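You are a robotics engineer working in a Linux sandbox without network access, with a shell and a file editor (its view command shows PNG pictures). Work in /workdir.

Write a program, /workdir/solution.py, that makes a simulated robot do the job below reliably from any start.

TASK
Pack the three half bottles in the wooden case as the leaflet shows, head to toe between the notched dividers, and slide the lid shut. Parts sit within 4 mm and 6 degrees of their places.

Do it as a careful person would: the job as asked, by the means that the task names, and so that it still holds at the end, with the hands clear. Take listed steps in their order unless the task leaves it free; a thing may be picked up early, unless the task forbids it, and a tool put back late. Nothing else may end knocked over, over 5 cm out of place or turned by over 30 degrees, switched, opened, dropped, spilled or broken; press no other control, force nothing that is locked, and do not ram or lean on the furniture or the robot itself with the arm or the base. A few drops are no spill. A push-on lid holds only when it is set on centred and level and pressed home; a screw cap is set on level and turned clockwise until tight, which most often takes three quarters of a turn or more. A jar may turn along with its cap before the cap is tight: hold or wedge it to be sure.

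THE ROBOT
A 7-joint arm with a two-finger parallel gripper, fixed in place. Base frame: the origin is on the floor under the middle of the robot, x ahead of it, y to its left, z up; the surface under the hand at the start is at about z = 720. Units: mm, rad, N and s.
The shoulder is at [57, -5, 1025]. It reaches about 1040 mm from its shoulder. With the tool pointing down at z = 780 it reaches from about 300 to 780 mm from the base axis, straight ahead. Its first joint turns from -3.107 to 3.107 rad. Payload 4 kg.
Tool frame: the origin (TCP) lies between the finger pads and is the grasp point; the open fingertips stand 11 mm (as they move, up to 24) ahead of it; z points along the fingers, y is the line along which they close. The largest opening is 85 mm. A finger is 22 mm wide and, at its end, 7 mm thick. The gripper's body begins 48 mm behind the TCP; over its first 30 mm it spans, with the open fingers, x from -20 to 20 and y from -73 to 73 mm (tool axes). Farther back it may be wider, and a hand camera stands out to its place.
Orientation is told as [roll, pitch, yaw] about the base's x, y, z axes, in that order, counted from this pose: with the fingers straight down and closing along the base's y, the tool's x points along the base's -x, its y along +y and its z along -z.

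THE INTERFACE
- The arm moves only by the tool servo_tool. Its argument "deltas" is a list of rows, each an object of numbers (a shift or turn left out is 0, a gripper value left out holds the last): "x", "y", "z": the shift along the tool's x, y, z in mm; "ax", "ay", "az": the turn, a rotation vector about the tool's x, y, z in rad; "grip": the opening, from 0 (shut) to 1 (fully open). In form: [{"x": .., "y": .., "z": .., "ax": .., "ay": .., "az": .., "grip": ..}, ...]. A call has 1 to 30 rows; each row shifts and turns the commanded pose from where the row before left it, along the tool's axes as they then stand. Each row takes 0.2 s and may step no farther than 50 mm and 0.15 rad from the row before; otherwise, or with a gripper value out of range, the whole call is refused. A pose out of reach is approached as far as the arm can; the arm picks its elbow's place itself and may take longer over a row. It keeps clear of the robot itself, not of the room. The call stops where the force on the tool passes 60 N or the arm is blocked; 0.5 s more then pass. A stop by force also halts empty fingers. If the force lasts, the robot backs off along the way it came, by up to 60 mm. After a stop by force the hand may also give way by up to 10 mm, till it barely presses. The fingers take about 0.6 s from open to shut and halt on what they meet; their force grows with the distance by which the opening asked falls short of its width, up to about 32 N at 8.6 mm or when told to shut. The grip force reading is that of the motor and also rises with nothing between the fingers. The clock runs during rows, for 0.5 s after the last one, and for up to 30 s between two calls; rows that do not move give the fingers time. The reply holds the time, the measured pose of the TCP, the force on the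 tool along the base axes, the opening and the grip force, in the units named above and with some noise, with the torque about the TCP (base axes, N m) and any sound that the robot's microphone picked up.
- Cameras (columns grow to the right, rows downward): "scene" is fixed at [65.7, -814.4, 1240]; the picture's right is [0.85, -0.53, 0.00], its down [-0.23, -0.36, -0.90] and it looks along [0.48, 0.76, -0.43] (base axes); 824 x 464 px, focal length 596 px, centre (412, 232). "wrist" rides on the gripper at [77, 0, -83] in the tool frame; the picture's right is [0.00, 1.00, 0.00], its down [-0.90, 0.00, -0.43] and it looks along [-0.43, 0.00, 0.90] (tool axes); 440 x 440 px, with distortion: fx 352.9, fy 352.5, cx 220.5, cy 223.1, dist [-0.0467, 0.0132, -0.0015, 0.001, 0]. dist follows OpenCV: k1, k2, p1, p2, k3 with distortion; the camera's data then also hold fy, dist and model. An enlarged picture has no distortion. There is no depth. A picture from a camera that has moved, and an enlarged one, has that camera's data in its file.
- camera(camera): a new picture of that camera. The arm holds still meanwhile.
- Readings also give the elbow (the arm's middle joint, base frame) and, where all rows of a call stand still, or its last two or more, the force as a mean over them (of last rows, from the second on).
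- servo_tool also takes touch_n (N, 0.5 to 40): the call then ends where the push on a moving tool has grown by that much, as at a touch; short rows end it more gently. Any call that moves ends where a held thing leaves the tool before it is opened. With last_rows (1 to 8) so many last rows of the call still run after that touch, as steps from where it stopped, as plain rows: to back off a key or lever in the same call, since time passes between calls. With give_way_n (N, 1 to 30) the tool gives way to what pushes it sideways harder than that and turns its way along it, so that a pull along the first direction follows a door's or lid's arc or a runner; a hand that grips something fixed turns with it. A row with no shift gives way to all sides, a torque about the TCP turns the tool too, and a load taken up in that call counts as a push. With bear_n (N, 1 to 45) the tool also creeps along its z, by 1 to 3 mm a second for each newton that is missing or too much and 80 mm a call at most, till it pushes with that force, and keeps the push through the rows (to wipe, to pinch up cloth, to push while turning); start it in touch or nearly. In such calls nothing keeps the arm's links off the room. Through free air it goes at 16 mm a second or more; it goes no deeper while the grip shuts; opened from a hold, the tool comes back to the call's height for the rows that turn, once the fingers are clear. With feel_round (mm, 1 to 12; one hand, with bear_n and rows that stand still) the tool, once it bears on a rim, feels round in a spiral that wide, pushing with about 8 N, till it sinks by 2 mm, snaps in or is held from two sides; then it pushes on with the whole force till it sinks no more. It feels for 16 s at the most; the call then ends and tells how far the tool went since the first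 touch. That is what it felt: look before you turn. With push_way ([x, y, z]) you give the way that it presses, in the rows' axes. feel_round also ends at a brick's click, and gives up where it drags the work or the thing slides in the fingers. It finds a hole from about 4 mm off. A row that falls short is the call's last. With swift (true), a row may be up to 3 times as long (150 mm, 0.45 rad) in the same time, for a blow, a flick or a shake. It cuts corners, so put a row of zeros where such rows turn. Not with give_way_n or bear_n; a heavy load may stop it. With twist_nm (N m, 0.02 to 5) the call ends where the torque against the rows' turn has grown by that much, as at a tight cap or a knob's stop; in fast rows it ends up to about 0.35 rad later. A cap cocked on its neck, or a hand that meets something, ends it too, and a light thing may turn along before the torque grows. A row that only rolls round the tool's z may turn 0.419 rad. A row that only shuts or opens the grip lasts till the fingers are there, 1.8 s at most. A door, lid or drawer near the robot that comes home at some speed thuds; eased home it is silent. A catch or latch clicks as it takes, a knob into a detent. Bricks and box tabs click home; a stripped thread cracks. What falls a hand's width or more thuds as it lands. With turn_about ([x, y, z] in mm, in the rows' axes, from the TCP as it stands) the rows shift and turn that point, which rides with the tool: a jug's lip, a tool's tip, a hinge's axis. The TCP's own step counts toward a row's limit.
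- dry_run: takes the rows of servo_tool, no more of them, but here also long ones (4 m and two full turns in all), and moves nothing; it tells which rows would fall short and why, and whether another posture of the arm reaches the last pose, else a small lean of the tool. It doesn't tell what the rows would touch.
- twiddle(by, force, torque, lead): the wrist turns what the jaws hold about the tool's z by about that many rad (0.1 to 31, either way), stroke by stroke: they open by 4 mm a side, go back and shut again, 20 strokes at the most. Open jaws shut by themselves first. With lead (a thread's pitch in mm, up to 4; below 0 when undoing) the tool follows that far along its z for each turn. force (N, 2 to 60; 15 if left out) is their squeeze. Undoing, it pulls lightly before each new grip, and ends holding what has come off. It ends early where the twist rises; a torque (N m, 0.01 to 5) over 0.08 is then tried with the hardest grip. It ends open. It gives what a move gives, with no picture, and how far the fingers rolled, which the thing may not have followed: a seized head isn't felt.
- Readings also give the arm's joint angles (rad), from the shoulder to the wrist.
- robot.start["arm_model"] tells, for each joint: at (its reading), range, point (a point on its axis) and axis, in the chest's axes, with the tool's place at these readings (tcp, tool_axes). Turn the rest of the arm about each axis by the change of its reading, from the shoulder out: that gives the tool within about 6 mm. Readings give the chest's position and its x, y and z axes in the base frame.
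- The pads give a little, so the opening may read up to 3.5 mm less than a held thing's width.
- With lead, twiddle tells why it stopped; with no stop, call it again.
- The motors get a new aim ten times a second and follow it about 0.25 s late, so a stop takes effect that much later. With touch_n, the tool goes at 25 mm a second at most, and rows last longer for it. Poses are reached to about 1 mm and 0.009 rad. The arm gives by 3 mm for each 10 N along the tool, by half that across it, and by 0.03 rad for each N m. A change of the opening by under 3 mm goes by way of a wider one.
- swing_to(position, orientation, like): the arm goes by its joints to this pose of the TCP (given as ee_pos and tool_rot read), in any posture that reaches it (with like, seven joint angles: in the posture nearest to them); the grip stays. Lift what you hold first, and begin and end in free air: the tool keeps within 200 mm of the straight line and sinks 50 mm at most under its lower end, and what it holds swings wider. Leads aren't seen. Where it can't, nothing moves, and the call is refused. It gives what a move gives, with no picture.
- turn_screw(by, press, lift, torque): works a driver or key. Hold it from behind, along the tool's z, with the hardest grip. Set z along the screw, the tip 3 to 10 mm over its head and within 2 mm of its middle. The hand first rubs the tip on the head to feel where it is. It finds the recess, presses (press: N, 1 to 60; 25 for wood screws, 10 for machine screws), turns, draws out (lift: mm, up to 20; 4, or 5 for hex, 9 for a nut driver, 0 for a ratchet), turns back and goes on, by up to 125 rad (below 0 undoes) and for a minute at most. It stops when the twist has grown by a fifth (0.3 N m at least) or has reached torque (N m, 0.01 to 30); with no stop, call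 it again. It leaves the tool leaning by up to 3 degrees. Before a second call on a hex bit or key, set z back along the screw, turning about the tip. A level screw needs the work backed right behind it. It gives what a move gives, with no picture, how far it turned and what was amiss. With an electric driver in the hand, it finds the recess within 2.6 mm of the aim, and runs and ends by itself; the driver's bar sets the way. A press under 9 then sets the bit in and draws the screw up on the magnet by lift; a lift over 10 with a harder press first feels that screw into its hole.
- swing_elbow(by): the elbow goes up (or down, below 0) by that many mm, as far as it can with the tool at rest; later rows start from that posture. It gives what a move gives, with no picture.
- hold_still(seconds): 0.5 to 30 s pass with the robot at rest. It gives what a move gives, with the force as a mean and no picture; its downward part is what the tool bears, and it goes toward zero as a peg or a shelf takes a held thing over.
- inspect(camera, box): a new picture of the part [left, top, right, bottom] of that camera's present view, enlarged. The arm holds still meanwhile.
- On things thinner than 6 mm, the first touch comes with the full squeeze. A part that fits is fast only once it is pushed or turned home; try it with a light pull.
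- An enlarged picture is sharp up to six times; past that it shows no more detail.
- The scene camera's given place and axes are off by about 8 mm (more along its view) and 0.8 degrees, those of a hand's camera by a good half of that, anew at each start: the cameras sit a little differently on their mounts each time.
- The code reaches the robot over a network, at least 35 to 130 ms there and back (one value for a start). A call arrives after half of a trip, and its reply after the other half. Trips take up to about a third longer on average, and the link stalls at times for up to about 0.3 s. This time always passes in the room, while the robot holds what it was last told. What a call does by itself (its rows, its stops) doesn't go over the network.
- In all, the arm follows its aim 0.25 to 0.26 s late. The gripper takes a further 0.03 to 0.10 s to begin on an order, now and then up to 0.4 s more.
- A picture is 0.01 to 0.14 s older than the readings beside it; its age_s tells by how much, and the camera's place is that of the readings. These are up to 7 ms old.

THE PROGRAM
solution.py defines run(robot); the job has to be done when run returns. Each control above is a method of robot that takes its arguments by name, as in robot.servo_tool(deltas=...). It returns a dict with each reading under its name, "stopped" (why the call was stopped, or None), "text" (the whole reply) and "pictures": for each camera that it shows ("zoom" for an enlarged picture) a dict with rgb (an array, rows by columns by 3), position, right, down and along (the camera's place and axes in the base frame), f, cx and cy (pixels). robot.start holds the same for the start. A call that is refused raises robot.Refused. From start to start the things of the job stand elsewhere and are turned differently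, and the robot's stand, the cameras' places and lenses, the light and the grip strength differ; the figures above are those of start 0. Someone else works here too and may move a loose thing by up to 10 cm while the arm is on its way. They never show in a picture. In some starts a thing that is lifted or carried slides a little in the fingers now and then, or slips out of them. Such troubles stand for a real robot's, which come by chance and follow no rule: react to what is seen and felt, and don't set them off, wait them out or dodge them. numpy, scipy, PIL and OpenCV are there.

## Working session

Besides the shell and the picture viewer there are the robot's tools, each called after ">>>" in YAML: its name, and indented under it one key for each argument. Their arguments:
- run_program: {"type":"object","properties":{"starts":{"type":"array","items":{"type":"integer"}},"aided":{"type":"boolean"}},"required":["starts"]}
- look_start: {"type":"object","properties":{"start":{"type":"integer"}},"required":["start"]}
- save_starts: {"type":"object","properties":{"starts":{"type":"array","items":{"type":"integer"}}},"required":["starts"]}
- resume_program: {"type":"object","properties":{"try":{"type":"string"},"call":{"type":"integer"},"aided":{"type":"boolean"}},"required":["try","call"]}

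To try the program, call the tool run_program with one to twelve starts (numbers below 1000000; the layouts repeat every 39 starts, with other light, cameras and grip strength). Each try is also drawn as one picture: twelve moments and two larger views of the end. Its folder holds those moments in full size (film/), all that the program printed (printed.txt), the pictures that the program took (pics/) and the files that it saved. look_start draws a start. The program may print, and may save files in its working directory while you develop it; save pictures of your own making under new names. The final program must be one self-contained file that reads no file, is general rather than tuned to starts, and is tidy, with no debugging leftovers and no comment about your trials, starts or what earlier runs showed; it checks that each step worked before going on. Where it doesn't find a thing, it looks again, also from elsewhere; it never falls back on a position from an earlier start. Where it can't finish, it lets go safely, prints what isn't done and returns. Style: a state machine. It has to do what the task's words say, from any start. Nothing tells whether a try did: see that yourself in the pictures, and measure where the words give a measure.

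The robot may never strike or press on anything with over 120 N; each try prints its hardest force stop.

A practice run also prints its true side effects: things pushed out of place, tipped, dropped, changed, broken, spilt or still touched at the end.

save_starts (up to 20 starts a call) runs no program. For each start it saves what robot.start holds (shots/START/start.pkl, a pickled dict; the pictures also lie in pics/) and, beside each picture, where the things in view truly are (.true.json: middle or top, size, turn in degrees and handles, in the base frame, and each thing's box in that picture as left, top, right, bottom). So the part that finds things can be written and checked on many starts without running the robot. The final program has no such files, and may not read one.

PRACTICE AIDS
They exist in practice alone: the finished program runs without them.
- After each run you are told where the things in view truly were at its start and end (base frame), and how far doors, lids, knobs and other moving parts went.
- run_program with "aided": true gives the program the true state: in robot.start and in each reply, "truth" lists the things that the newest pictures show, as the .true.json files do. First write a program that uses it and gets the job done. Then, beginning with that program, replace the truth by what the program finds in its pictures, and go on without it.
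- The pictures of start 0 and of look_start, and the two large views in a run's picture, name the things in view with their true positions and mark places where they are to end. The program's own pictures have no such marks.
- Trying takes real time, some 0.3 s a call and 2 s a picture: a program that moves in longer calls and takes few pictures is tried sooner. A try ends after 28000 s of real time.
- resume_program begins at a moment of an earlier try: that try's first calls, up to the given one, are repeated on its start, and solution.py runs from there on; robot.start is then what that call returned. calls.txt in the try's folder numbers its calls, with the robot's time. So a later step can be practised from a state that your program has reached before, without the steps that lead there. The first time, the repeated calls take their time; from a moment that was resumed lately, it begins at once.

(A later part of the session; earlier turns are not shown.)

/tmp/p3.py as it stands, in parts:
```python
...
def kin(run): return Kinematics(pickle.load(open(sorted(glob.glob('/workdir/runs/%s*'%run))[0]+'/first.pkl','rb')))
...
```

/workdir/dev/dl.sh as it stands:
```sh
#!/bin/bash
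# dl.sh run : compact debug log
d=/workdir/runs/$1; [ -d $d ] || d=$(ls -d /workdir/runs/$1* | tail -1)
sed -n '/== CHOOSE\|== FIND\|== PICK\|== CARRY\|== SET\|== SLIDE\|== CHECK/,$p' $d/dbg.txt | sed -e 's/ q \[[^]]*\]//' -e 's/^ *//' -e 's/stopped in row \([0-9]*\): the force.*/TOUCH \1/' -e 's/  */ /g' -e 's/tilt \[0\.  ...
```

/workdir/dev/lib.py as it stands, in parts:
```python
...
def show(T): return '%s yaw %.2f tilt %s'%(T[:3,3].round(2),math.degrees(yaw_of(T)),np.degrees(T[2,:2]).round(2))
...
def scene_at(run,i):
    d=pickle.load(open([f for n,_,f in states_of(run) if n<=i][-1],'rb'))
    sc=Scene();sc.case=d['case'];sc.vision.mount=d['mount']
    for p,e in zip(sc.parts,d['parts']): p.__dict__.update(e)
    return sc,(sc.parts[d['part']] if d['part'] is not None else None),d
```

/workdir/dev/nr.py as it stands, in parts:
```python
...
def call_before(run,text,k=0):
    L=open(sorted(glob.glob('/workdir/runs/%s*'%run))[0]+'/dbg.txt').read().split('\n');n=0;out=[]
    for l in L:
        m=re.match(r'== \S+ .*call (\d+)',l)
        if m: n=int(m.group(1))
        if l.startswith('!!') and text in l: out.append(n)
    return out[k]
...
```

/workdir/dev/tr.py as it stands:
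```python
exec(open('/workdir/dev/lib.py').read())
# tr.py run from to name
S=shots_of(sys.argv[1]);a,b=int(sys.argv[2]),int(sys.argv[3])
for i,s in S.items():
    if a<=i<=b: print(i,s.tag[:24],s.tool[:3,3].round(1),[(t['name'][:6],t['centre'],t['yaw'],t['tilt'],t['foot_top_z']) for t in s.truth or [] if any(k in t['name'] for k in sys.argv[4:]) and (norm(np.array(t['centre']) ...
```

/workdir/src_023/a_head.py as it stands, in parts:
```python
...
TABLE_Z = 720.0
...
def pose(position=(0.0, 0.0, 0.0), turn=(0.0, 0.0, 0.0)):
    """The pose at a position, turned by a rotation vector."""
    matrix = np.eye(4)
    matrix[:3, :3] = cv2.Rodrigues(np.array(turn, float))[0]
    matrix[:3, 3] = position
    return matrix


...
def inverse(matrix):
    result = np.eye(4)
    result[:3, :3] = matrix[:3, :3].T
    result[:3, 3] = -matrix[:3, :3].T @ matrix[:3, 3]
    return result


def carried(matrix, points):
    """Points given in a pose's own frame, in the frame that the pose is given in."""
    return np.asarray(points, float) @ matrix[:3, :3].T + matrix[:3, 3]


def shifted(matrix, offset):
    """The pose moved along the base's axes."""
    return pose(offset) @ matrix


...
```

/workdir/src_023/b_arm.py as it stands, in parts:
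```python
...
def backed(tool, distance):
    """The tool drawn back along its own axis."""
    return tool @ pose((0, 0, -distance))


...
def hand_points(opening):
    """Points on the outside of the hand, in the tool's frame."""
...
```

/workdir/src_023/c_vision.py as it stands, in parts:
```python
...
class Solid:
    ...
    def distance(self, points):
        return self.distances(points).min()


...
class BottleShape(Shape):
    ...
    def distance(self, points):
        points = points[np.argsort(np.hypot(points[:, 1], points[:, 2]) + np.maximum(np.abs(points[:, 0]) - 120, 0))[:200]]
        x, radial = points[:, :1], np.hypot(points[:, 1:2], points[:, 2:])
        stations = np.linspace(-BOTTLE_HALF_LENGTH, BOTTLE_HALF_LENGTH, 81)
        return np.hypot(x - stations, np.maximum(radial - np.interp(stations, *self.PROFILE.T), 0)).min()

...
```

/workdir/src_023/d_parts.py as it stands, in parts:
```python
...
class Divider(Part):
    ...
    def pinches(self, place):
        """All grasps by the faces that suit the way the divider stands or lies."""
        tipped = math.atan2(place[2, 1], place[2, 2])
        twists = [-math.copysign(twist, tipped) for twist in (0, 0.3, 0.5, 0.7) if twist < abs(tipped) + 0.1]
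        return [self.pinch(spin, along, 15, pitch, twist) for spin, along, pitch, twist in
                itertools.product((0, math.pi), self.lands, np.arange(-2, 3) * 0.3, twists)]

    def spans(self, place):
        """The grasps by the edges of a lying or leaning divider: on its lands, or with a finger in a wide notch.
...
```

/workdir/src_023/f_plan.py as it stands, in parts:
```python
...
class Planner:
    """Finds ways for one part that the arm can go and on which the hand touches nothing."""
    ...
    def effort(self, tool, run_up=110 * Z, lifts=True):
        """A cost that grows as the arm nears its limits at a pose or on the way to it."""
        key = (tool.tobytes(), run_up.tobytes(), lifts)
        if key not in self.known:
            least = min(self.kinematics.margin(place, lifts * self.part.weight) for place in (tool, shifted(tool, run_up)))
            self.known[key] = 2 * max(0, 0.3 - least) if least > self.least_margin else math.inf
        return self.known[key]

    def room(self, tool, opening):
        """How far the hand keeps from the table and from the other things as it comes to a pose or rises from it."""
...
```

```bash
cd /workdir && sed -n '/== PICK lower pale divider call 102/,/== SEARCH lower pale divider call 121/p' runs/023_start13/dbg.txt | sed -e 's/^ *//' | cut -c1-200; python3 dev/tr.py 023_start13 90 145 case narrow | cut -c1-260
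```

```text
== PICK lower pale divider call 102 t 280.3 real 673 cpu 88
way SET_ASIDE cost 1.07 [107.8  -0.   27.2] z [ 0.51 -0.86  0.01] [ 0.3   0.02 -0.96] to [619.9 125.3 836.4] yaw 2.99 tilt [ 0. -0.]
send 103 t 289.5 [428.8  49.5 920.8] [-1.562, -0.004, 0.517] F [0.2, 0.0, 0.5] T [0.01, 0.0, 0.0] w 85.2 0.0 q [1.1 1.  0.2 2.  1.1 1.5 1.7] 
send 104 t 291.0 [426.6  48.1 884.9] [-1.579, -0.002, 0.536] F [0.5, -0.2, -0.7] T [0.0, -0.01, -0.02] w 85.2 0.0 q [1.1 1.2 0.2 2.  1.1 1.4 1.6] 
send 105 t 292.4 [426.6  48.1 885. ] [-1.578, -0.002, 0.536] F [-0.2, 0.4, 0.6] T [0.0, -0.03, 0.0] w 23.9 0.1 q [1.1 1.2 0.2 2.  1.1 1.4 1.6] 
picture, call 106
fit lower pale divider [541.4  72.1 821.5] yaw -132.81 tilt [ 0.4 57.3] share 0.80/30 wk 0.61 d [ 0.7 -0.1  1.5] [-0.2 -0.7  0.5]
send 107 t 297.0 [440.3  29.1 822.4] [-1.579, -0.002, 0.536] F [0.3, 0.0, 0.0] T [-0.01, 0.0, -0.02] w 23.9 0.1 q [1.1 1.3 0.2 2.  1.1 1.4 1.5] 
settle 0 [-1.  -0.4 -1.1] [ 2.  0. -1.]
send 108 t 297.9 [438.9  28.6 821.3] [-1.579, -0.002, 0.536] F [0.0, 0.3, 0.1] T [-0.04, 0.01, -0.01] w 24.7 0.0 q [1.1 1.3 0.2 2.  1.1 1.4 1.5] 
settle 1 [ 0.4  0.1 -0. ] [ 2.  0. -1.]
send 109 t 300.9 [450.3  10.5 821.3] [-1.579, -0.002, 0.536] F [0.0, -0.2, -0.3] T [0.02, 0.02, 0.01] w 23.7 0.1 q [1.  1.3 0.2 2.  1.1 1.3 1.5] 
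settle 0 [ 0.2 -0.7  0.1] [ 2.  0. -1.]
send 110 t 302.1 [450.3  10.4 821.4] [-1.578, -0.002, 0.536] F [0.2, -0.3, -0.5] T [-0.01, -0.02, -0.01] w 7.8 41.8 q [1.  1.3 0.2 2.  1.1 1.3 1.5] 
picture, call 111
== CARRY lower pale divider call 111 t 302.1 real 689 cpu 88
send 112 t 304.2 [448.8  11.  846.3] [-1.579, 0.0, 0.536] F [0.2, 1.0, 0.1] T [-0.02, 0.05, -0.07] w 7.8 41.7 q [1.  1.3 0.2 2.  1.1 1.3 1.5] 
send 113 t 305.4 [450.6   9.8 851.2] [-1.579, 0.0, 0.536] F [-1.0, 0.3, -1.0] T [-0.06, 0.03, -0.01] w 7.8 42.1 q [1.  1.3 0.2 2.  1.2 1.3 1.5] 
send 114 t 312.2 [616.4  87.8 879.5] [-0.565, 0.206, -1.878] F [-0.1, -0.5, 0.3] T [0.01, 0.01, 0.01] w 7.8 42.0 q [ 0.   1.2  0.2  0.6 -0.5  1.9  1.4] 
send 115 t 316.6 [727.1 130.3 895.8] [-0.009, 0.302, -3.093] F [-0.2, -0.4, -0.6] T [-0.01, -0.03, -0.01] w 7.8 41.8 q [ 0.5  0.9  0.6  1.2 -0.6  0.9  0.2] 
== SET_ASIDE lower pale divider call 115 t 316.6 real 704 cpu 88
settle 0 [0.1 0.2 0.3] [-9.  2.  1.]
send 116 t 317.4 [727.2 130.6 896. ] [0.0, 0.298, -3.089] F [-1.1, 0.2, -0.2] T [-0.03, 0.01, 0.04] w 7.8 41.4 q [ 0.5  0.9  0.6  1.2 -0.6  0.9  0.2] 
settle 1 [ 0.1  0.3 -0.3] [ 0. -1. -0.]
send 117 t 319.1 [727.7 130.2 876.3] [0.005, 0.29, -3.089] F [0.5, 0.0, 3.4] T [0.0, 0.48, -0.03] w 7.8 42.5 q [ 0.5  0.9  0.6  1.2 -0.6  0.9  0.2] 
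at [ 0.1 -0.7 13.2] [-0.3  0.5 -0.1]
send 118 t 320.1 [727.5 130.2 874.9] [0.002, 0.302, -3.089] F [-0.5, -0.4, 0.7] T [0.02, 0.04, 0.03] w 12.8 0.1 q [ 0.5  0.9  0.6  1.2 -0.6  0.9  0.2] 
send 119 t 321.7 [720.3 130.1 900.3] [0.002, 0.304, -3.089] F [0.0, 0.2, 1.4] T [-0.02, 0.01, 0.02] w 12.8 0.1 q [ 0.5  0.8  0.6  1.2 -0.6  0.9  0.2] 
send 120 t 323.8 [699.2 128.5 965.1] [0.002, 0.302, -3.089] F [0.3, -0.2, 0.1] T [0.01, 0.0, 0.01] w 12.8 0.0 q [ 0.6  0.7  0.7  1.2 -0.5  1.   0.2] 
send 121 t 325.4 [698.7 129.5 965.2] [0.002, 0.304, -3.089] F [-0.2, -1.2, -1.0] T [-0.01, 0.01, 0.02] w 84.9 0.0 q [ 0.6  0.7  0.7  1.2 -0.5  1.   0.2] 
== FIND lower pale divider call 121 t 325.4 real 711 cpu 88
== SEARCH lower pale divider call 121 t 325.4 real 711 cpu 88
96 SEARCH lower pale divide [ 502.3   28.9 1057.4] [('wooden', [627.0, -4.0, 769.0], -87.0, 0, [720.0, 817.0])]
98 SEARCH lower pale divide [ 417.6   77.6 1036.1] [('wooden', [627.0, -4.0, 769.0], -87.0, 0, [720.0, 817.0])]
100 SEARCH lower pale divide [ 528.1   70.9 1061.9] [('wooden', [627.0, -4.0, 769.0], -87.0, 0, [720.0, 817.0])]
102 SEARCH lower pale divide [ 500.9  114.1 1058.4] [('wooden', [627.0, -4.0, 769.0], -87.0, 0, [720.0, 817.0])]
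106 PICK lower pale divider [427.1  48.2 885.4] [('wooden', [627.0, -4.0, 769.0], -87.0, 0, [720.0, 817.0]), ('narrow', [544.0, 72.0, 821.0], -132.0, 90, [817.0, 825.0])]
111 PICK lower pale divider [450.5  10.1 821.8] [('wooden', [627.0, -4.0, 769.0], -87.0, 0, [720.0, 817.0]), ('narrow', [544.0, 72.0, 822.0], -132.0, 90, [817.0, 826.0])]
123 SEARCH lower pale divide [ 579.    83.1 1059. ] [('wooden', [654.0, -5.0, 769.0], -92.0, 0, [720.0, 817.0])]
125 SEARCH lower pale divide [ 471.4  124.2 1022.4] [('wooden', [654.0, -5.0, 769.0], -92.0, 0, [720.0, 817.0])]
129 SEARCH lower pale divide [ 605.   125.6 1064.2] [('wooden', [654.0, -5.0, 769.0], -92.0, 0, [720.0, 817.0])]
131 SEARCH lower pale divide [ 577.4  166.1 1056.8] [('wooden', [654.0, -5.0, 769.0], -92.0, 0, [720.0, 817.0])]
134 PICK lower pale divider [648.7 125.8 975.1] [('wooden', [654.0, -5.0, 769.0], -92.0, 0, [720.0, 817.0]), ('narrow', [622.0, 125.0, 836.0], 3.0, 0, [817.0, 855.0])]
138 PICK lower pale divider [660.3 127.5 867.5] [('wooden', [654.0, -5.0, 769.0], -92.0, 0, [720.0, 817.0]), ('narrow', [621.0, 125.0, 837.0], 3.0, 1, [817.0, 856.0])]
142 SLOT_DIVIDER lower pale  [670.5 -83.2 896.2] [('wooden', [654.0, -5.0, 769.0], -92.0, 0, [720.0, 817.0]), ('narrow', [632.0, -85.0, 865.0], 3.0, 1, [846.0, 885.0])]
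143 RECOVER lower pale divid [670.5 -83.1 896.2] [('wooden', [654.0, -5.0, 769.0], -92.0, 0, [720.0, 817.0]), ('narrow', [632.0, -85.0, 865.0], 3.0, 1, [846.0, 885.0])]
```

```bash
cd /workdir && cat dev/p2.py | head -40; python3 dev/nr.py 023_start9 "no room" 023_start23 "no room" 023_start13 "not to be seen" 023_start16 "not to be seen"
```

```text
exec(open('/workdir/dev/lib.py').read())
import json,time,types
def scene_of(st):
    t=json.load(open(f'/workdir/shots/{st}/pics/000_scene.true.json'))['things']
    sc=Scene()
    c=[x for x in t if x['name']=='wooden case'][0];sc.case=pose((*c['centre'][:2],720),math.radians(c['yaw'])*Z)
    lid=[x for x in t if 'lid' in x['name']][0]['centre'];x0,y0=lid[0]-207,lid[1]+314
    h=-math.pi/2
    for p,q in zip(sc.parts,[(x0,y0+300,h),(x0,y0-300,h),(x0+126,y0+300,h),(x0+274,y0+300,h),(x0+200,y0+300,-h),(x0+40,y0+300,h),(x0+40,y0-300,h),(x0+207,y0-314,h)]):
        p.pose=p.home=pose((q[0],q[1],p.rest_height),q[2]*Z)
    return sc
def fake(st):
    m=Packer.__new__(Packer);m.scene=scene_of(st);m.part=m.hindered=m.way=m.hold=m.origin=None
    m.arm=types.SimpleNamespace(kinematics=Kinematics(pickle.load(open(f'/workdir/shots/{st}/start.pkl','rb'))))
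    return m
def simulate(m,verbose=True,state=None,stop=None):
    state=state or State.CHOOSE;log=[];T=0
    for _ in range(120):
        if state is State.CHOOSE:
            if stop and stop.packed: break
            state=m.choose()
        elif state in (State.FIND,State.SEARCH,State.CHECK): state=State.PLAN
        elif state is State.PRESS_HOME: state=State.CHOOSE
        elif state is State.PLAN:
            t0=time.time()
            try: state=m.plan()
            except Setback as e: log.append('NONE(%s)'%m.part.name);break
            dt=time.time()-t0;T+=dt
        elif state is State.PICK:
            p,w=m.part,m.way;p.moves+=1
            old=getattr(p,'roll',0)
            m.arm.pose=w.put;m.hold=inverse(w.grasp.tool);m.forget_hold()
            K=m.arm.kinematics
            if verbose: print('  %-20s %-12s cost %.2f'%(p.name,w.state.name,w.cost),'g',w.grasp.tool[:3,3].round(),'z',w.pick[:3,2].round(2),w.put[:3,2].round(2),'m %.2f %.2f'%(K.margin(w.pick,p.weight),K.margin(w.put,p.weight)),'to',p.pose[:3,3].round(),'yaw %.0f'%math.degrees(yaw_of(p.pose)),'roll %.2f'%getattr(p,'roll',0),'%.1fs'%dt)
            if isinstance(p,Divider) and w.state is State.SLOT_DIVIDER:
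                log.append('%s%.0f'%(p.name[0]+p.name[6],(p.pose-m.scene.seat(p))[2,3]));p.pose=m.scene.seat(p)
            else: log.append(p.name[:3]+('*' if w.state is State.SET_ASIDE else '~' if w.state is State.ROLL_BOTTLE else '')+('(%.2f)'%p.roll if isinstance(p,Bottle) and abs(p.roll)>0.01 else ''))
            state=State.CHOOSE if m.hindered else State.PLAN
        else: break
    return ' '.join(log)+' | %s %.0fs'%(state.name,T)
023_start9 251 lower pale divider [ 726.74 -309.4   743.59] yaw -89.93 tilt [-0.08 56.38] roll 0.00 in case [282.55 214.01  22.92] yaw 5.80 tilt [-0.08 56.38]
    truth []
023_start23 380 upper dark divider [521.47 303.45 733.25] yaw 89.71 tilt [ 0.04 49.61] roll 0.00 in case [-302.67 -139.04   13.42] yaw -179.67 tilt [ 0.04 49.61]
    truth [('wide n', [522.0, 304.0, 733.0], -90.0, 59), ('rose w', [586.0, 300.0, 763.0], 180.0, 90)]
023_start13 225 upper dark divider [588.48 154.27 865.79] yaw 33.01 tilt [0.34 0.11] roll 0.00 in case [-156.85  -71.73  145.82] yaw 125.40 tilt [0.34 0.11]
    truth []
023_start16 432 upper pale divider [507.52 178.26 853.59] yaw 0.95 tilt [0.12 0.11] roll 0.00 in case [-129.74   -0.42  133.85] yaw 90.27 tilt [0.12 0.11]
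    truth [('wide n', [506.0, 128.0, 783.0], -180.0, 180)]
```

View /tmp/a.png

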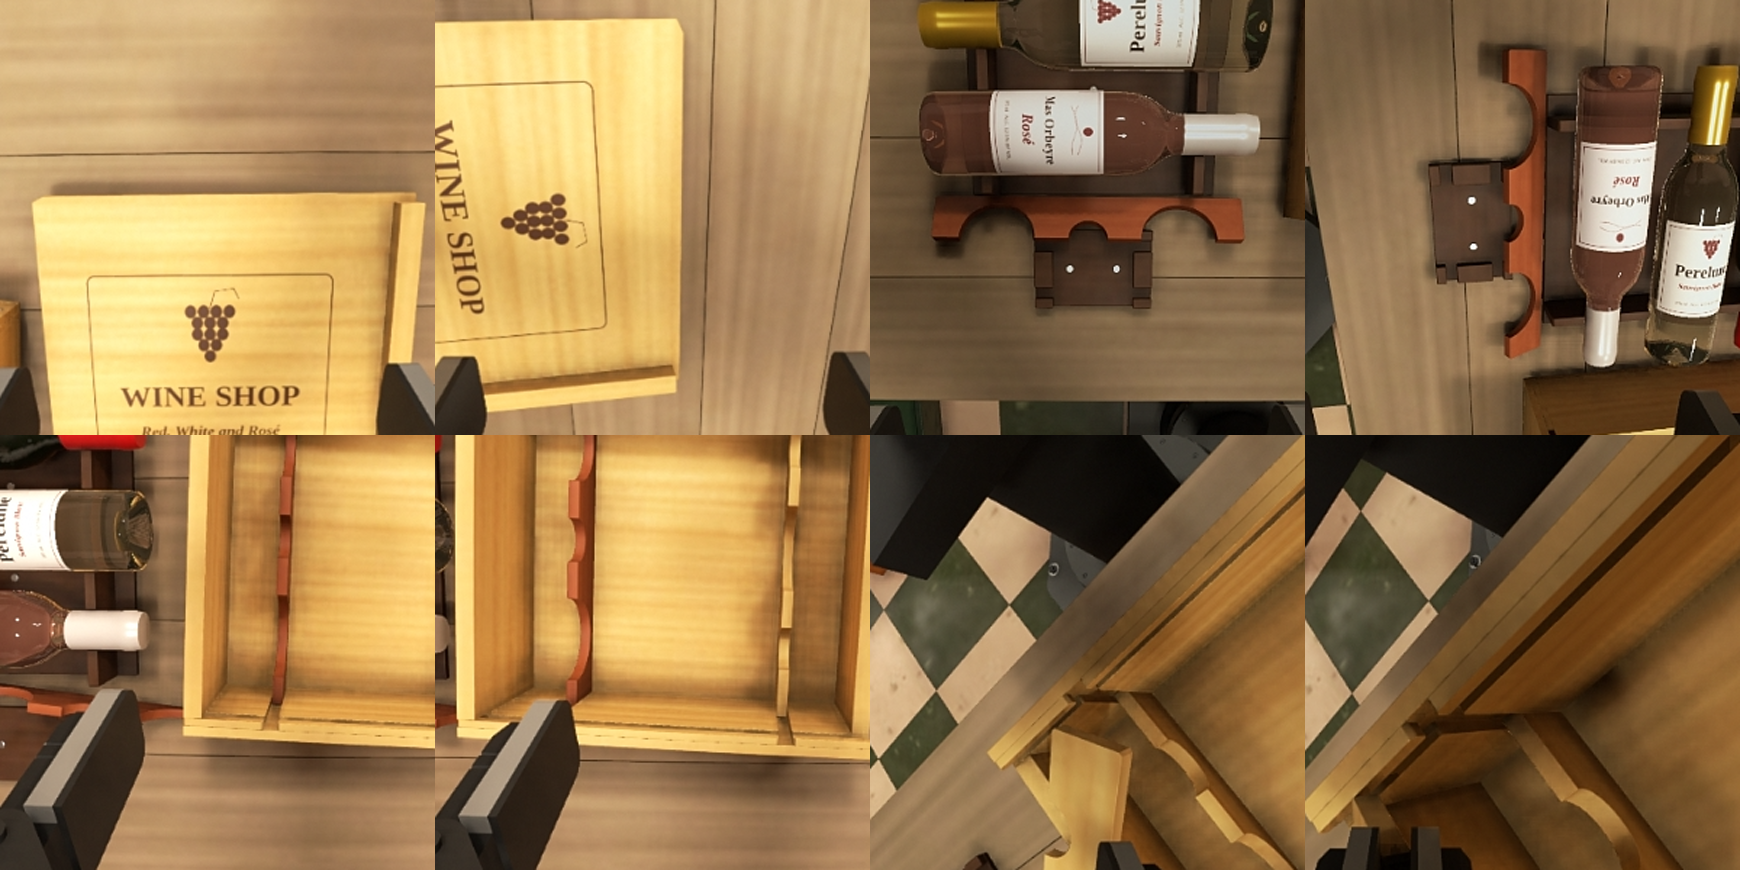

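```bash
cd /workdir && cat /tmp/p3.py; dev/dl.sh 023_start16 | sed -n '/== PICK upper pale/,$p' | grep -v "^fit\|^settle" | cut -c1-200 | head -70
```

```text
exec(open('/workdir/dev/nr.py').read().replace("if __name__=='__main__' and sys.argv[0].endswith('nr.py')","if 0"))
def desc(w):
    if w is None: return 'None'
    g=w.grasp
    return '%s cost %.2f w %.1f op %.0f g %s z %s -> %s to %s'%(w.state.name,w.cost,g.width,g.opening,g.tool[:3,3].round(),w.pick[:3,2].round(2),w.put[:3,2].round(2),w.goal[:3,3].round())
def kin(run): return Kinematics(pickle.load(open(sorted(glob.glob('/workdir/runs/%s*'%run))[0]+'/first.pkl','rb')))
if __name__=='__main__' and sys.argv[0].endswith('p3.py'):
  for run,n in (('020_start26',call_before('020_start26','no room')),):
    sc,part,d=scene_at(run,n);K=kin(run)
    print(run,part.name,show(part.pose))
    for lr in (1.5,0.3):
        P=Planner(K,sc,part,lr);t=time.time()
        print(lr,desc(P.into_slots()),'|',desc(P.onto_end_wall(part.pose,part.pinches(part.pose))),'|',desc(P.across_corner()),time.time()-t)
  sc,part,d=scene_at('020_start5',231);K=kin('020_start5');P=Planner(K,sc,part);print(desc(P.in_place(-part.roll)))
== PICK upper pale divider call 388 t 957.8 real 2261 cpu 334
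way SLOT_DIVIDER cost 0.88 [-36. 0. 29.5] z [ 0. -0.25 -0.97] [ 0.25 0. -0.97] to [510.5 -31.6 782.7] yaw -179.32 tilt [ 0. -0.]
send 389 t 962.6 [ 449.6 -274.8 883.9] [0.002, 0.248, 1.574] F [1.0, -0.2, 0.1] T [0.03, -0.04, -0.01] w 85.5 0.0 
send 390 t 964.0 [ 449.5 -274.9 884. ] [0.002, 0.248, 1.574] F [0.8, -1.4, 0.2] T [0.01, -0.03, -0.04] w 24.2 0.1 
send 392 t 968.7 [ 450.4 -280.3 794.5] [-0.002, 0.251, 1.565] F [-0.4, 0.1, 0.2] T [0.03, 0.02, -0.01] w 24.2 0.1 
send 393 t 969.5 [ 448.9 -280.6 795.7] [-0.002, 0.251, 1.565] F [-1.1, -0.5, 0.3] T [-0.03, -0.02, -0.02] w 24.2 0.1 
send 394 t 972.6 [ 449.1 -285.9 774.8] [-0.002, 0.251, 1.565] F [0.9, 0.2, 0.7] T [0.01, 0.01, -0.03] w 24.2 0.1 
send 395 t 973.8 [ 449.2 -285.9 775. ] [-0.002, 0.251, 1.565] F [1.0, 1.4, 0.5] T [0.0, 0.0, 0.02] w 7.9 27.6 
== CARRY upper pale divider call 396 t 973.8 real 2270 cpu 334
send 397 t 975.9 [ 448.7 -284.9 799.9] [-0.002, 0.251, 1.565] F [-0.4, 0.6, 0.3] T [-0.01, 0.01, -0.03] w 7.9 27.8 
send 398 t 978.4 [ 449.7 -286.3 896. ] [-0.002, 0.251, 1.567] F [0.4, -0.3, -0.6] T [-0.02, -0.01, -0.03] w 7.9 27.6 
send 399 t 981.2 [ 508.1 -129.1 896.9] [0.002, 0.253, 2.543] F [-0.2, 0.6, 0.1] T [-0.01, -0.01, -0.01] w 22.3 0.0 
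!! (test drop)
== RECOVER upper pale divider call 399 t 981.2 real 2276 cpu 334
send 401 t 984.8 [ 493.9 -118.9 964.2] [0.002, 0.253, 2.541] F [0.6, 0.2, 0.0] T [0.0, 0.03, -0.02] w 22.3 0.0 
send 402 t 986.2 [ 493.9 -119. 963.9] [0.002, 0.253, 2.541] F [0.6, -0.3, 0.5] T [0.0, -0.01, 0.03] w 85.0 0.0 
== CHECK upper pale divider call 402 t 986.2 real 2279 cpu 334
send 403 t 989.0 [ 452. 102.8 1030.2] [0.0, 0.35, -3.137] F [0.4, 0.9, -0.1] T [0.0, -0.01, 0.02] w 85.0 0.0 
send 405 t 991.4 [ 455. -6.1 1029.6] [0.0, 0.35, -3.137] F [-0.5, 0.0, 0.9] T [-0.02, -0.01, 0.0] w 85.0 0.0 
== FIND upper pale divider call 406 t 991.4 real 2285 cpu 334
== SEARCH upper pale divider call 406 t 991.4 real 2285 cpu 334
send 407 t 996.1 [ 436.3 -151.6 1058.5] [-0.152, 0.002, 1.569] F [0.5, 0.3, -0.7] T [-0.01, -0.01, 0.01] w 85.0 0.0 
send 409 t 1000.9 [ 379.3 -122.7 1046. ] [-0.056, 0.505, 3.126] F [0.0, -0.5, -0.3] T [-0.03, -0.01, 0.0] w 85.0 0.0 
send 411 t 1003.2 [ 464.4 -109.9 1062.4] [-0.005, 0.199, 3.138] F [-0.5, -0.1, 0.4] T [-0.01, 0.0, 0.0] w 85.0 0.1 
send 413 t 1007.7 [ 437.3 -67.6 1059.3] [0.154, -0.005, -1.569] F [0.9, -0.2, 1.1] T [-0.01, 0.02, 0.0] w 85.0 0.1 
== PLAN upper pale divider call 414 t 1007.7 real 2458 cpu 374
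== PICK upper pale divider call 414 t 1007.7 real 2460 cpu 374
way SET_ASIDE cost 1.72 [115. -0. 21.2] z [-0.61 -0.22 -0.76] [-0. -0. -1.] to [507.9 178.5 836.1] yaw 0.69 tilt [ 0. -0.]
send 415 t 1041.9 [450.5 -36.9 948.7] [-0.666, 0.267, -0.906] F [0.0, -0.5, -0.2] T [-0.02, 0.02, 0.0] w 85.0 0.1 
send 416 t 1043.1 [450.5 -37. 948.8] [-0.666, 0.267, -0.906] F [-0.5, 0.9, -0.6] T [-0.03, 0.01, -0.01] w 65.1 0.1 
send 418 t 1047.8 [438.6 -43.5 865.3] [-0.666, 0.267, -0.906] F [0.6, -0.7, 0.3] T [0.01, 0.02, 0.0] w 65.1 0.0 
send 419 t 1048.6 [438.6 -43.4 866.3] [-0.666, 0.267, -0.906] F [-0.6, -0.4, 0.2] T [0.01, -0.02, -0.02] w 65.1 0.0 
send 420 t 1051.6 [424.4 -47.3 849.5] [-0.666, 0.267, -0.906] F [0.3, 0.0, -0.4] T [-0.02, 0.02, 0.01] w 65.1 0.0 
send 421 t 1053.2 [424.4 -47.5 849.7] [-0.667, 0.265, -0.904] F [1.6, -1.3, 1.3] T [-0.06, 0.03, 0.03] w 9.0 28.2 
== CARRY upper pale divider call 422 t 1053.2 real 2483 cpu 374
send 423 t 1055.4 [423.4 -48. 874.4] [-0.665, 0.267, -0.904] F [-0.1, 0.4, -0.3] T [0.04, 0.03, 0.01] w 8.5 28.0 
send 424 t 1057.6 [425.6 -46.7 942.8] [-0.672, 0.265, -0.904] F [-0.4, 0.3, 0.0] T [0.02, 0.02, 0.03] w 8.5 28.1 
send 425 t 1064.3 [621.9 179.7 888. ] [-0.002, 0.005, -3.124] F [-0.2, 0.2, -1.0] T [0.0, -0.05, 0.03] w 8.5 27.3 
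send 426 t 1065.1 [622. 179.6 888.3] [-0.002, 0.007, -3.124] F [-0.2, -0.1, -0.1] T [-0.02, -0.02, -0.01] w 8.5 27.9 
== SET_ASIDE upper pale divider call 426 t 1065.1 real 2492 cpu 374
send 427 t 1065.9 [623.6 179.6 888.3] [-0.002, 0.005, -3.125] F [-0.1, 0.1, -0.2] T [0.0, -0.04, 0.0] w 8.5 27.3 
send 428 t 1067.6 [622.8 180.1 875. ] [-0.002, 0.005, -3.125] F [-0.3, 0.5, 0.2] T [0.03, -0.01, -0.03] w 8.5 27.6 TOUCH 5
at [-0.4 -0.3 17.4] [ 0.1 -0.1 0.3]
send 429 t 1068.8 [622.8 180.1 875. ] [-0.002, 0.005, -3.125] F [0.0, 0.1, -0.1] T [0.02, -0.05, 0.0] w 13.2 0.1 
send 430 t 1070.5 [622.3 180.1 900. ] [-0.002, 0.007, -3.124] F [0.2, 0.6, 1.6] T [0.03, -0.02, 0.0] w 13.2 0.1 
send 431 t 1072.5 [622.6 179.6 968.6] [-0.002, 0.005, -3.124] F [-0.2, 0.1, -0.4] T [0.0, 0.02, 0.02] w 13.2 0.0 
send 432 t 1073.9 [622.6 179.6 968.5] [-0.002, 0.005, -3.124] F [-0.3, 0.0, -0.2] T [0.0, 0.02, -0.01] w 85.3 0.0 
== FIND upper pale divider call 432 t 1073.9 real 2498 cpu 374
== SEARCH upper pale divider call 432 t 1073.9 real 2498 cpu 374
send 433 t 1078.2 [ 465.6 136.6 1058.7] [-0.156, -0.002, 1.571] F [0.0, 0.2, -0.4] T [0.02, -0.02, -0.03] w 85.3 0.0 
send 435 t 1082.5 [ 449.8 0.3 1050.5] [0.002, -0.009, 3.14] F [0.4, -0.4, 0.3] T [0.0, -0.01, 0.03] w 85.3 0.1 
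untwist 436 t 1086.0 [ 450.2 0.4 1050.7] [-0.002, -0.011, 3.141] F [1.0, -0.4, 0.2] T [-0.02, 0.0, 0.02] w 85.3 0.1 
send 437 t 1088.9 [ 358.1 178. 1020.4] [0.004, 0.7, -3.142] F [0.0, -0.3, 0.3] T [0.03, -0.02, 0.01] w 85.3 0.1 
send 439 t 1092.0 [ 450.6 -0.4 1051.1] [-0.002, 0.0, -3.142] F [-0.2, -0.3, 0.4] T [-0.01, -0.01, 0.0] w 85.3 0.0 
untwist 440 t 1092.9 [ 450.6 -0.4 1051.3] [-0.002, 0.002, -3.142] F [0.0, 0.6, -0.1] T [0.02, -0.03, 0.01] w 85.3 0.0 
send 441 t 1095.5 [ 493.7 177.9 1063.1] [0.002, 0.195, -3.14] F [0.4, 0.5, 1.1] T [0.02, -0.02, -0.03] w 85.3 0.0 
send 443 t 1099.9 [ 464. 220.9 1057.8] [0.157, 0.002, -1.575] F [0.1, 0.6, 0.0] T [0.0, -0.04, -0.03] w 85.3 0.1 
send 445 t 1136.6 [ 428.8 7.5 1058.4] [-0.145, -0.001, 1.578] F [0.0, -0.6, -0.2] T [0.0, 0.02, 0.0] w 85.3 0.1 
send 447 t 1141.4 [ 385.4 60.2 1051.7] [0.038, 0.45, -3.136] F [0.1, 0.2, 0.4] T [-0.01, 0.01, -0.01] w 85.3 0.0 
send 449 t 1143.5 [ 454.8 49.8 1061.9] [-0.002, 0.204, -3.14] F [1.3, 0.6, -0.2] T [-0.01, -0.03, 0.0] w 85.3 0.1 
send 451 t 1148.1 [ 428.9 91. 1058.3] [0.146, 0.0, -1.574] F [-0.1, -0.8, 0.0] T [0.0, 0.0, -0.02] w 85.3 0.1 
send 453 t 1184.8 [ 427.6 309.3 1057.1] [-0.154, 0.0, 1.569] F [0.0, 0.3, -0.6] T [0.0, 0.0, 0.01] w 85.3 0.2 
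send 455 t 1190.0 [ 321.8 348.2 1023.1] [0.0, 0.695, -3.14] F [0.4, -0.5, 0.4] T [-0.02, 0.03, 0.0] w 85.3 0.0 
send 457 t 1192.5 [ 454.1 351.6 1064.7] [-0.003, 0.206, -3.138] F [0.1, -0.1, 0.1] T [0.0, 0.05, -0.03] w 85.3 0.1 
send 459 t 1197.1 [ 428.3 391.1 1057.6] [0.147, -0.004, -1.576] F [-0.3, -0.1, -0.5] T [0.0, -0.03, 0.02] w 85.3 0.0 
send 461 t 1220.8 [ 648.9 10. 1056.3] [-0.15, -0.004, 1.573] F [0.3, 0.1, 0.2] T [0.03, 0.0, 0.01] w 85.3 0.1 
send 463 t 1226.0 [ 552.2 49. 1029.6] [0.009, 0.648, -3.142] F [-0.8, -0.4, 0.6] T [-0.03, -0.03, -0.01] w 85.3 0.2 
send 465 t 1228.5 [ 674. 49.9 1063.5] [0.0, 0.204, -3.134] F [0.0, 0.2, -0.2] T [-0.01, -0.01, 0.02] w 85.3 0.1 
send 467 t 1232.9 [ 649.6 92.9 1058.7] [0.149, 0.003, -1.574] F [-0.5, 0.2, 0.1] T [0.0, 0.0, -0.02] w 85.3 0.0 
send 469 t 1259.7 [ 648.3 307.6 1056. ] [-0.15, 0.002, 1.573] F [0.0, 0.0, 1.1] T [0.02, -0.01, 0.04] w 85.3 0.0 
```

```bash
cd /workdir && dev/dl.sh 023_start13 | sed -n '/== PICK upper dark/,/not to be seen/p' | grep -v "^settle" | awk '/^fit/{ if ($0 ~ /share 0\.[6-9]/) print; next} {print}' | cut -c1-170 | head -70
```

```text
== PICK upper dark divider call 207 t 503.6 real 902 cpu 104
way SLOT_DIVIDER cost 0.53 [36. -0. 29.5] z [-0. 0.25 -0.97] [ 0.25 -0.01 -0.97] to [656.8 74.5 783. ] yaw -2.36 tilt [ 0. -0.]
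send 208 t 508.3 [499.6 324.6 884.1] [0.002, 0.246, -1.567] F [0.9, -0.4, 0.5] T [0.01, 0.01, 0.02] w 84.9 0.0 
send 209 t 509.7 [499.5 324.6 884.3] [0.002, 0.246, -1.567] F [-0.5, -0.2, 0.6] T [-0.01, 0.0, 0.03] w 24.0 0.0 
send 211 t 514.5 [498.9 330.9 793.6] [-0.007, 0.251, -1.578] F [-1.0, -0.2, 0.0] T [-0.03, 0.02, -0.01] w 24.0 0.1 
send 212 t 515.3 [499. 331. 796.] [-0.005, 0.251, -1.578] F [0.1, -0.6, -0.5] T [0.0, 0.0, -0.03] w 24.0 0.0 
send 213 t 518.4 [499.9 335.2 774.9] [-0.007, 0.25, -1.578] F [-1.0, 0.8, -0.4] T [-0.02, -0.01, 0.01] w 24.0 0.1 
send 214 t 519.8 [500.8 334.8 774.8] [-0.007, 0.25, -1.578] F [0.3, 0.2, -0.3] T [-0.03, -0.02, -0.01] w 7.9 41.8 
== CARRY upper dark divider call 215 t 519.8 real 913 cpu 104
send 216 t 521.9 [500.2 334.8 799.8] [-0.007, 0.251, -1.578] F [0.4, -0.5, -0.5] T [0.02, 0.01, 0.01] w 7.9 41.4 
send 217 t 524.3 [501. 335.1 895.5] [-0.007, 0.251, -1.578] F [-0.8, -0.8, -0.2] T [0.02, 0.0, -0.02] w 7.9 41.6 
send 218 t 527.1 [618.1 173.4 895.9] [-0.002, 0.256, -2.566] F [-0.3, 0.1, 1.0] T [0.02, 0.0, 0.01] w 21.9 0.0 
!! (test drop)
== RECOVER upper dark divider call 218 t 527.1 real 919 cpu 104
send 220 t 530.9 [602.8 164.3 964.2] [-0.002, 0.256, -2.564] F [0.6, 0.7, -0.6] T [0.03, -0.02, 0.02] w 21.9 0.0 
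send 221 t 532.3 [602.8 164.4 963.9] [-0.002, 0.256, -2.564] F [0.1, 0.1, -0.9] T [-0.02, 0.0, 0.02] w 85.5 0.2 
== CHECK upper dark divider call 221 t 532.3 real 924 cpu 104
send 222 t 534.9 [ 599.5 48.1 1030.8] [-0.002, 0.35, -3.14] F [0.1, 0.1, 0.3] T [0.01, -0.04, 0.0] w 85.5 0.0 
send 224 t 537.3 [ 595.6 -58.9 1029.6] [-0.002, 0.35, -3.14] F [0.8, -0.4, 0.0] T [-0.04, 0.02, -0.01] w 85.5 0.1 
fit case [653.6 -5.4 720. ] yaw -92.39 share 0.92/738 wk 0.85 d [0. 0.1 0. ] [ 0. 0. -0.]
== FIND upper dark divider call 225 t 537.3 real 930 cpu 105
== SEARCH upper dark divider call 225 t 537.3 real 930 cpu 105
send 226 t 542.2 [ 547.7 111. 1057.5] [-0.155, 0.003, 1.569] F [-0.3, 0.1, 0.6] T [-0.01, -0.04, 0.01] w 85.5 0.0 
send 228 t 547.6 [ 440.1 155.7 1022.8] [-0.002, 0.693, 3.138] F [-0.9, -0.4, 0.6] T [0.02, 0.0, 0.02] w 85.5 0.0 
send 230 t 550.4 [ 573.5 153.5 1063. ] [0.0, 0.199, -3.141] F [-0.2, -0.5, 0.3] T [-0.01, 0.03, -0.01] w 85.5 0.0 
send 232 t 554.7 [ 545.7 197.7 1058.2] [0.152, -0.003, -1.571] F [-0.4, -0.2, 0.2] T [-0.01, -0.01, 0.02] w 85.5 0.0 
fit upper dark divider [644.2 -70.3 743.2] yaw 177.38 tilt [ 0.3 33.9] share 0.63/182 wk 0.05 d [-1.8 -4.1 -8.8] [-8.8 -1.1 -0.8]
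fit upper dark divider [644.3 -71.2 743.8] yaw 177.49 tilt [ 0.1 36.4] share 0.60/182 wk 0.00 d [-1.9 -3. -9. ] [-5.5 -1. -0.9]
send 234 t 591.5 [ 649. 7.5 1058.4] [-0.148, 0.002, 1.569] F [-0.5, 0.3, 0.3] T [0.0, 0.0, 0.0] w 85.5 0.1 
send 236 t 596.4 [ 552.9 50.8 1029.4] [0.004, 0.651, -3.136] F [0.0, 0.5, -0.4] T [0.03, 0.03, 0.01] w 85.5 0.2 
send 238 t 598.9 [ 674.9 50.4 1063. ] [-0.002, 0.199, 3.141] F [1.0, 0.0, -0.4] T [0.01, -0.03, -0.03] w 85.5 0.2 
send 240 t 603.5 [ 647.7 91.5 1057.6] [0.154, -0.003, -1.576] F [-0.4, -0.1, 0.4] T [0.0, -0.05, 0.01] w 85.5 0.0 
fit upper dark divider [ 657.1 -148.9 771.8] yaw 9.76 tilt [14.4 23.2] share 0.62/61 wk 0.62 d [-1.3 0.8 2.3] [-0.7 -0.4 0.2]
fit upper dark divider [ 657.8 -149.6 769.8] yaw 9.75 tilt [14.8 23.2] share 0.67/52 wk 0.68 d [ 0.1 -0.2 -1.8] [-0.1 0.4 0.2]
fit upper dark divider [ 658.6 -150.3 767.1] yaw 9.98 tilt [15.9 23.4] share 0.67/43 wk 0.69 d [-0. -0.4 -1.1] [-0.3 1.1 0.3]
fit upper dark divider [ 658.8 -152.2 763.2] yaw 8.25 tilt [14.4 10.6] share 0.61/54 wk 0.55 d [-1.2 1.5 6.9] [-0.9 -0.7 1.3]
fit upper dark divider [ 659. -143.7 782.2] yaw 179.29 tilt [-3.2 40.9] share 0.81/138 wk 0.08 d [ 1.8 -0.5 -2.4] [ 0.6 2.6 -1.9]
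fit upper dark divider [ 659. -141.5 786.6] yaw 177.58 tilt [ 0.1 40.7] share 0.86/184 wk 0.00 d [1.8 1.1 2.3] [ 0.2 -0.9 -0.7]
fit upper dark divider [ 668.6 -150.5 767. ] yaw 175.00 tilt [ 8.3 42.1] share 0.75/36 wk 0.28 d [ 1.4 -2. -0.1] [ 2.9 -0.4 -0. ]
fit upper dark divider [ 650.9 -149.9 724.4] yaw 177.33 tilt [ 0.5 57. ] share 0.71/106 wk 0.02 d [ 0.3 -4.4 0.4] [ 1. -0.2 0.4]
fit upper dark divider [ 659.3 -141.5 786.6] yaw 177.58 tilt [ 0.1 40.7] share 0.85/185 wk 0.52 d [-0.3 0. 4. ] [ 0. -0. -0.]
fit upper dark divider [ 658.9 -141.5 786.6] yaw 177.57 tilt [ 0.1 40.7] share 0.86/184 wk 0.00 d [ 0.1 -0. -4. ] [-0. -0. 0.]
fit upper dark divider [ 659.3 -141.5 786.6] yaw 177.60 tilt [ 0.1 40.7] share 0.85/186 wk 0.52 d [ 0. -0. 4.] [ 0. 0. -0.]
fit upper dark divider [ 659.3 -141.5 786.6] yaw 177.58 tilt [ 0.1 40.7] share 0.85/186 wk 0.52 d [ 0. -0. -4.] [-0. 0. -0.]
send 242 t 640.2 [ 428.4 7.1 1057.3] [-0.15, -0.002, 1.571] F [0.0, 0.9, 0.6] T [-0.02, -0.02, 0.01] w 85.5 0.1 
send 244 t 645.0 [ 384.4 60. 1051.8] [0.039, 0.454, -3.131] F [-0.7, -0.6, 0.2] T [0.01, 0.01, -0.02] w 85.5 0.1 
send 246 t 647.1 [ 455. 50.3 1063.3] [-0.002, 0.194, 3.14] F [0.3, -0.5, -0.3] T [-0.03, 0.04, -0.01] w 85.5 0.0 
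send 248 t 651.5 [ 429.2 92.5 1058.1] [0.153, -0.002, -1.571] F [0.0, 0.4, 0.2] T [0.01, 0.02, 0.01] w 85.5 0.1 
fit upper dark divider [513.8 188.5 718.4] yaw 83.40 tilt [14. -2.3] share 0.61/222 wk 0.09 d [ -1.6 -2.9 -20.6] [ -2.3 -14.2 0.6]
fit upper dark divider [518.6 232.1 729.3] yaw 83.38 tilt [14.8 -1.5] share 0.65/189 wk 0.09 d [ 0.2 -0.9 -9.7] [ -1.4 -14.9 0.7]
fit upper dark divider [516.4 217.5 725.5] yaw 83.37 tilt [14.1 -0. ] share 0.63/210 wk 0.11 d [ 1.8 -1.8 -13.5] [ 0.1 -14.2 0.9]
fit upper dark divider [530.2 316.1 734.8] yaw 82.89 tilt [-1.5 -4.1] share 0.65/143 wk 0.13 d [ 7.7 -5.6 -4.2] [-4. 1.7 -3. ]
fit upper dark divider [518.5 232.4 735.8] yaw 83.47 tilt [0.2 0.3] share 0.61/236 wk 0.62 d [ 0.5 -0.9 -3.2] [ 0.3 -0.2 1. ]
fit upper dark divider [527.7 308.2 736.4] yaw 83.03 tilt [-0.6 -0.3] share 0.63/163 wk 0.18 d [-0.3 -3.7 -2.6] [-0.3 0.6 -2.9]
fit upper dark divider [518.3 232.5 737.1] yaw 83.59 tilt [0.8 0.4] share 0.60/236 wk 0.61 d [0. 0.3 5.3] [ 0.1 -0.7 0.1]
fit upper dark divider [518.3 232.5 737.1] yaw 83.57 tilt [0.8 0.4] share 0.61/236 wk 0.61 d [ 0. 0.2 -2.8] [ 0.1 -0.6 0.1]
fit upper dark divider [530.5 317.9 735.1] yaw 82.93 tilt [-1.2 -4.6] share 0.62/141 wk 0.09 d [ 1.8 -0.1 4.4] [-0.5 -0.4 0. ]
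fit upper dark divider [530.4 317.7 735.5] yaw 82.97 tilt [-1. -4.5] share 0.61/141 wk 0.09 d [ 1.6 -0. -3.3] [-0.4 -0.6 0. ]
fit upper dark divider [528.3 309.2 736.2] yaw 83.01 tilt [-0.6 -1.7] share 0.67/148 wk 0.22 d [ 1.1 -0.5 3.9] [-1.4 0.1 -0. ]
fit upper dark divider [528. 308. 736.] yaw 82.98 tilt [-0.8 -1. ] share 0.63/156 wk 0.35 d [-0.2 -0.4 -4.4] [-0.7 0.2 -0.1]
fit upper dark divider [528.6 310.1 736.2] yaw 83.03 tilt [-0.6 -2.4] share 0.66/148 wk 0.19 d [ 2.2 -0.3 4.3] [-1.3 -0.1 0.1]
fit upper dark divider [528.1 308.3 736.9] yaw 83.06 tilt [-0.3 -1.6] share 0.67/148 wk 0.21 d [ 0.4 -0.1 -3. ] [-0.6 -0.5 0.1]
send 250 t 688.2 [ 647.6 307.7 1056.7] [-0.15, -0.001, 1.576] F [-0.6, -0.3, -0.4] T [-0.03, -0.01, 0.02] w 85.5 0.0 
send 252 t 693.4 [ 540.4 350.4 1022.9] [-0.002, 0.7, 3.135] F [0.6, -0.5, -0.5] T [-0.03, 0.01, 0.0] w 85.5 0.0 
send 254 t 696.0 [ 663. 342.8 1062.5] [-0.023, 0.241, 3.14] F [-0.6, 0.7, 0.1] T [-0.02, 0.01, 0.0] w 85.5 0.1 
send 256 t 700.5 [ 636.2 385.7 1057.1] [0.196, 0.024, -1.568] F [1.2, -0.3, 0.3] T [-0.01, 0.02, -0.01] w 85.5 0.2 
fit upper dark divider [ 664.4 -101.7 730.7] yaw 176.25 tilt [ 1. 57.2] share 0.64/113 wk 0.52 d [2.6 6.7 8.9] [3.8 0.3 1. ]
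fit upper dark divider [818.7 -52.3 733.3] yaw 90.15 tilt [-1.5 40.8] share 0.62/32 wk 0.21 d [ 0.9 -0.2 -4. ] [0.4 2.6 0.4]
fit upper dark divider [ 664.2 -103.5 729.4] yaw 176.93 tilt [ 0.5 57.2] share 0.61/99 wk 0.50 d [ 0.1 2.5 -1.7] [ 0.3 0.6 -0.6]
fit upper dark divider [ 664.2 -102.4 730.2] yaw 176.49 tilt [ 0.9 57.1] share 0.61/106 wk 0.50 d [ 0.2 -0.6 -4.7] [ 0.5 0.2 -0.2]
```

```bash
cd /workdir && cat > /tmp/q.py <<'EOF'
exec(open('/tmp/p3.py').read().replace("if __name__=='__main__' and sys.argv[0].endswith('p3.py')","if 0"))
run='023_start23';n=call_before(run,'no room');sc,part,d=scene_at(run,n);K=kin(run)
P=Planner(K,sc,part,True)
names=['case']+[p.name for p in sc.parts if p is not part and p.pose is not None]+['stand '+p.name for p in sc.parts if p.stand and p.home is not None]
def who(tool,op):
    stops=[backed(tool,b) for b in (0,6,14,25,45)];stops += [shifted(stop, up * Z) for stop in (stops[0], stops[-1]) for up in (20, 45)]
    hand=np.vstack([carried(s,hand_points(op)) for s in stops])
    D=[(round(hand[:,2].min()-TABLE_Z+1,1),'table')]+[(round(s.distance(carried(inverse(p),hand)),1),n) for (s,p),n in zip(P.obstacles,names)]
    return sorted(D)[:2]
for kind,G in (('pinch',part.pinches(part.pose)),('span',part.spans(part.pose))):
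    R=[]
    for g in G:
        t=part.pose@g.approach
        if P.effort(t)<math.inf: R.append((P.room(t,g.opening),g,t))
    R.sort(key=lambda r:-r[0]);print(kind,len(G),len(R))
    for r,g,t in R[:8]: print('  %.1f'%r,g.width,g.opening,g.tool[:3,3].round(),t[:3,2].round(2),who(t,g.opening))
print(show(part.pose),[ (p.name,p.home[:3,3].round()) for p in sc.parts])
EOF
python3 /tmp/q.py
```

```text
pinch 160 0
span 576 504
  1.3 38.0 45.0 [-115.   10.   -6.] [ 0.03  0.   -1.  ] [(np.float64(1.3), 'rose bottle'), (np.float64(3.1), 'case')]
  1.3 38.0 45.0 [-115.   10.   -6.] [ 0.03  0.   -1.  ] [(np.float64(1.3), 'rose bottle'), (np.float64(3.1), 'stand rose bottle')]
  0.4 38.0 50.0 [-115.   10.   -6.] [ 0.03  0.   -1.  ] [(np.float64(0.4), 'rose bottle'), (np.float64(3.1), 'case')]
  0.4 38.0 50.0 [-115.   10.   -6.] [ 0.03  0.   -1.  ] [(np.float64(0.4), 'rose bottle'), (np.float64(3.1), 'stand rose bottle')]
  0.4 38.0 45.0 [-115.   11.   -6.] [-0.02  0.   -1.  ] [(np.float64(0.4), 'rose bottle'), (np.float64(3.1), 'stand rose bottle')]
  0.4 38.0 45.0 [-115.   11.   -6.] [-0.02  0.   -1.  ] [(np.float64(0.4), 'rose bottle'), (np.float64(3.1), 'stand rose bottle')]
  0.4 38.0 50.0 [-115.   11.   -6.] [-0.02  0.   -1.  ] [(np.float64(0.4), 'rose bottle'), (np.float64(3.1), 'stand rose bottle')]
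  0.4 38.0 50.0 [-115.   11.   -6.] [-0.02  0.   -1.  ] [(np.float64(0.4), 'rose bottle'), (np.float64(3.1), 'stand rose bottle')]
[521.47 303.45 733.25] yaw 89.71 tilt [ 0.04 49.61] [('lower dark divider', array([460., 299., 745.])), ('lower pale divider', array([ 459., -301.,  745.])), ('rose bottle', array([585., 299., 763.])), ('red bottle', array([734., 299., 763.])), ('white bottle', array([660., 300., 763.])), ('upper dark divider', array([499., 299., 745.])), ('upper pale divider', array([ 499., -301.,  745.])), ('lid', array([ 666., -314.,  746.]))]
```

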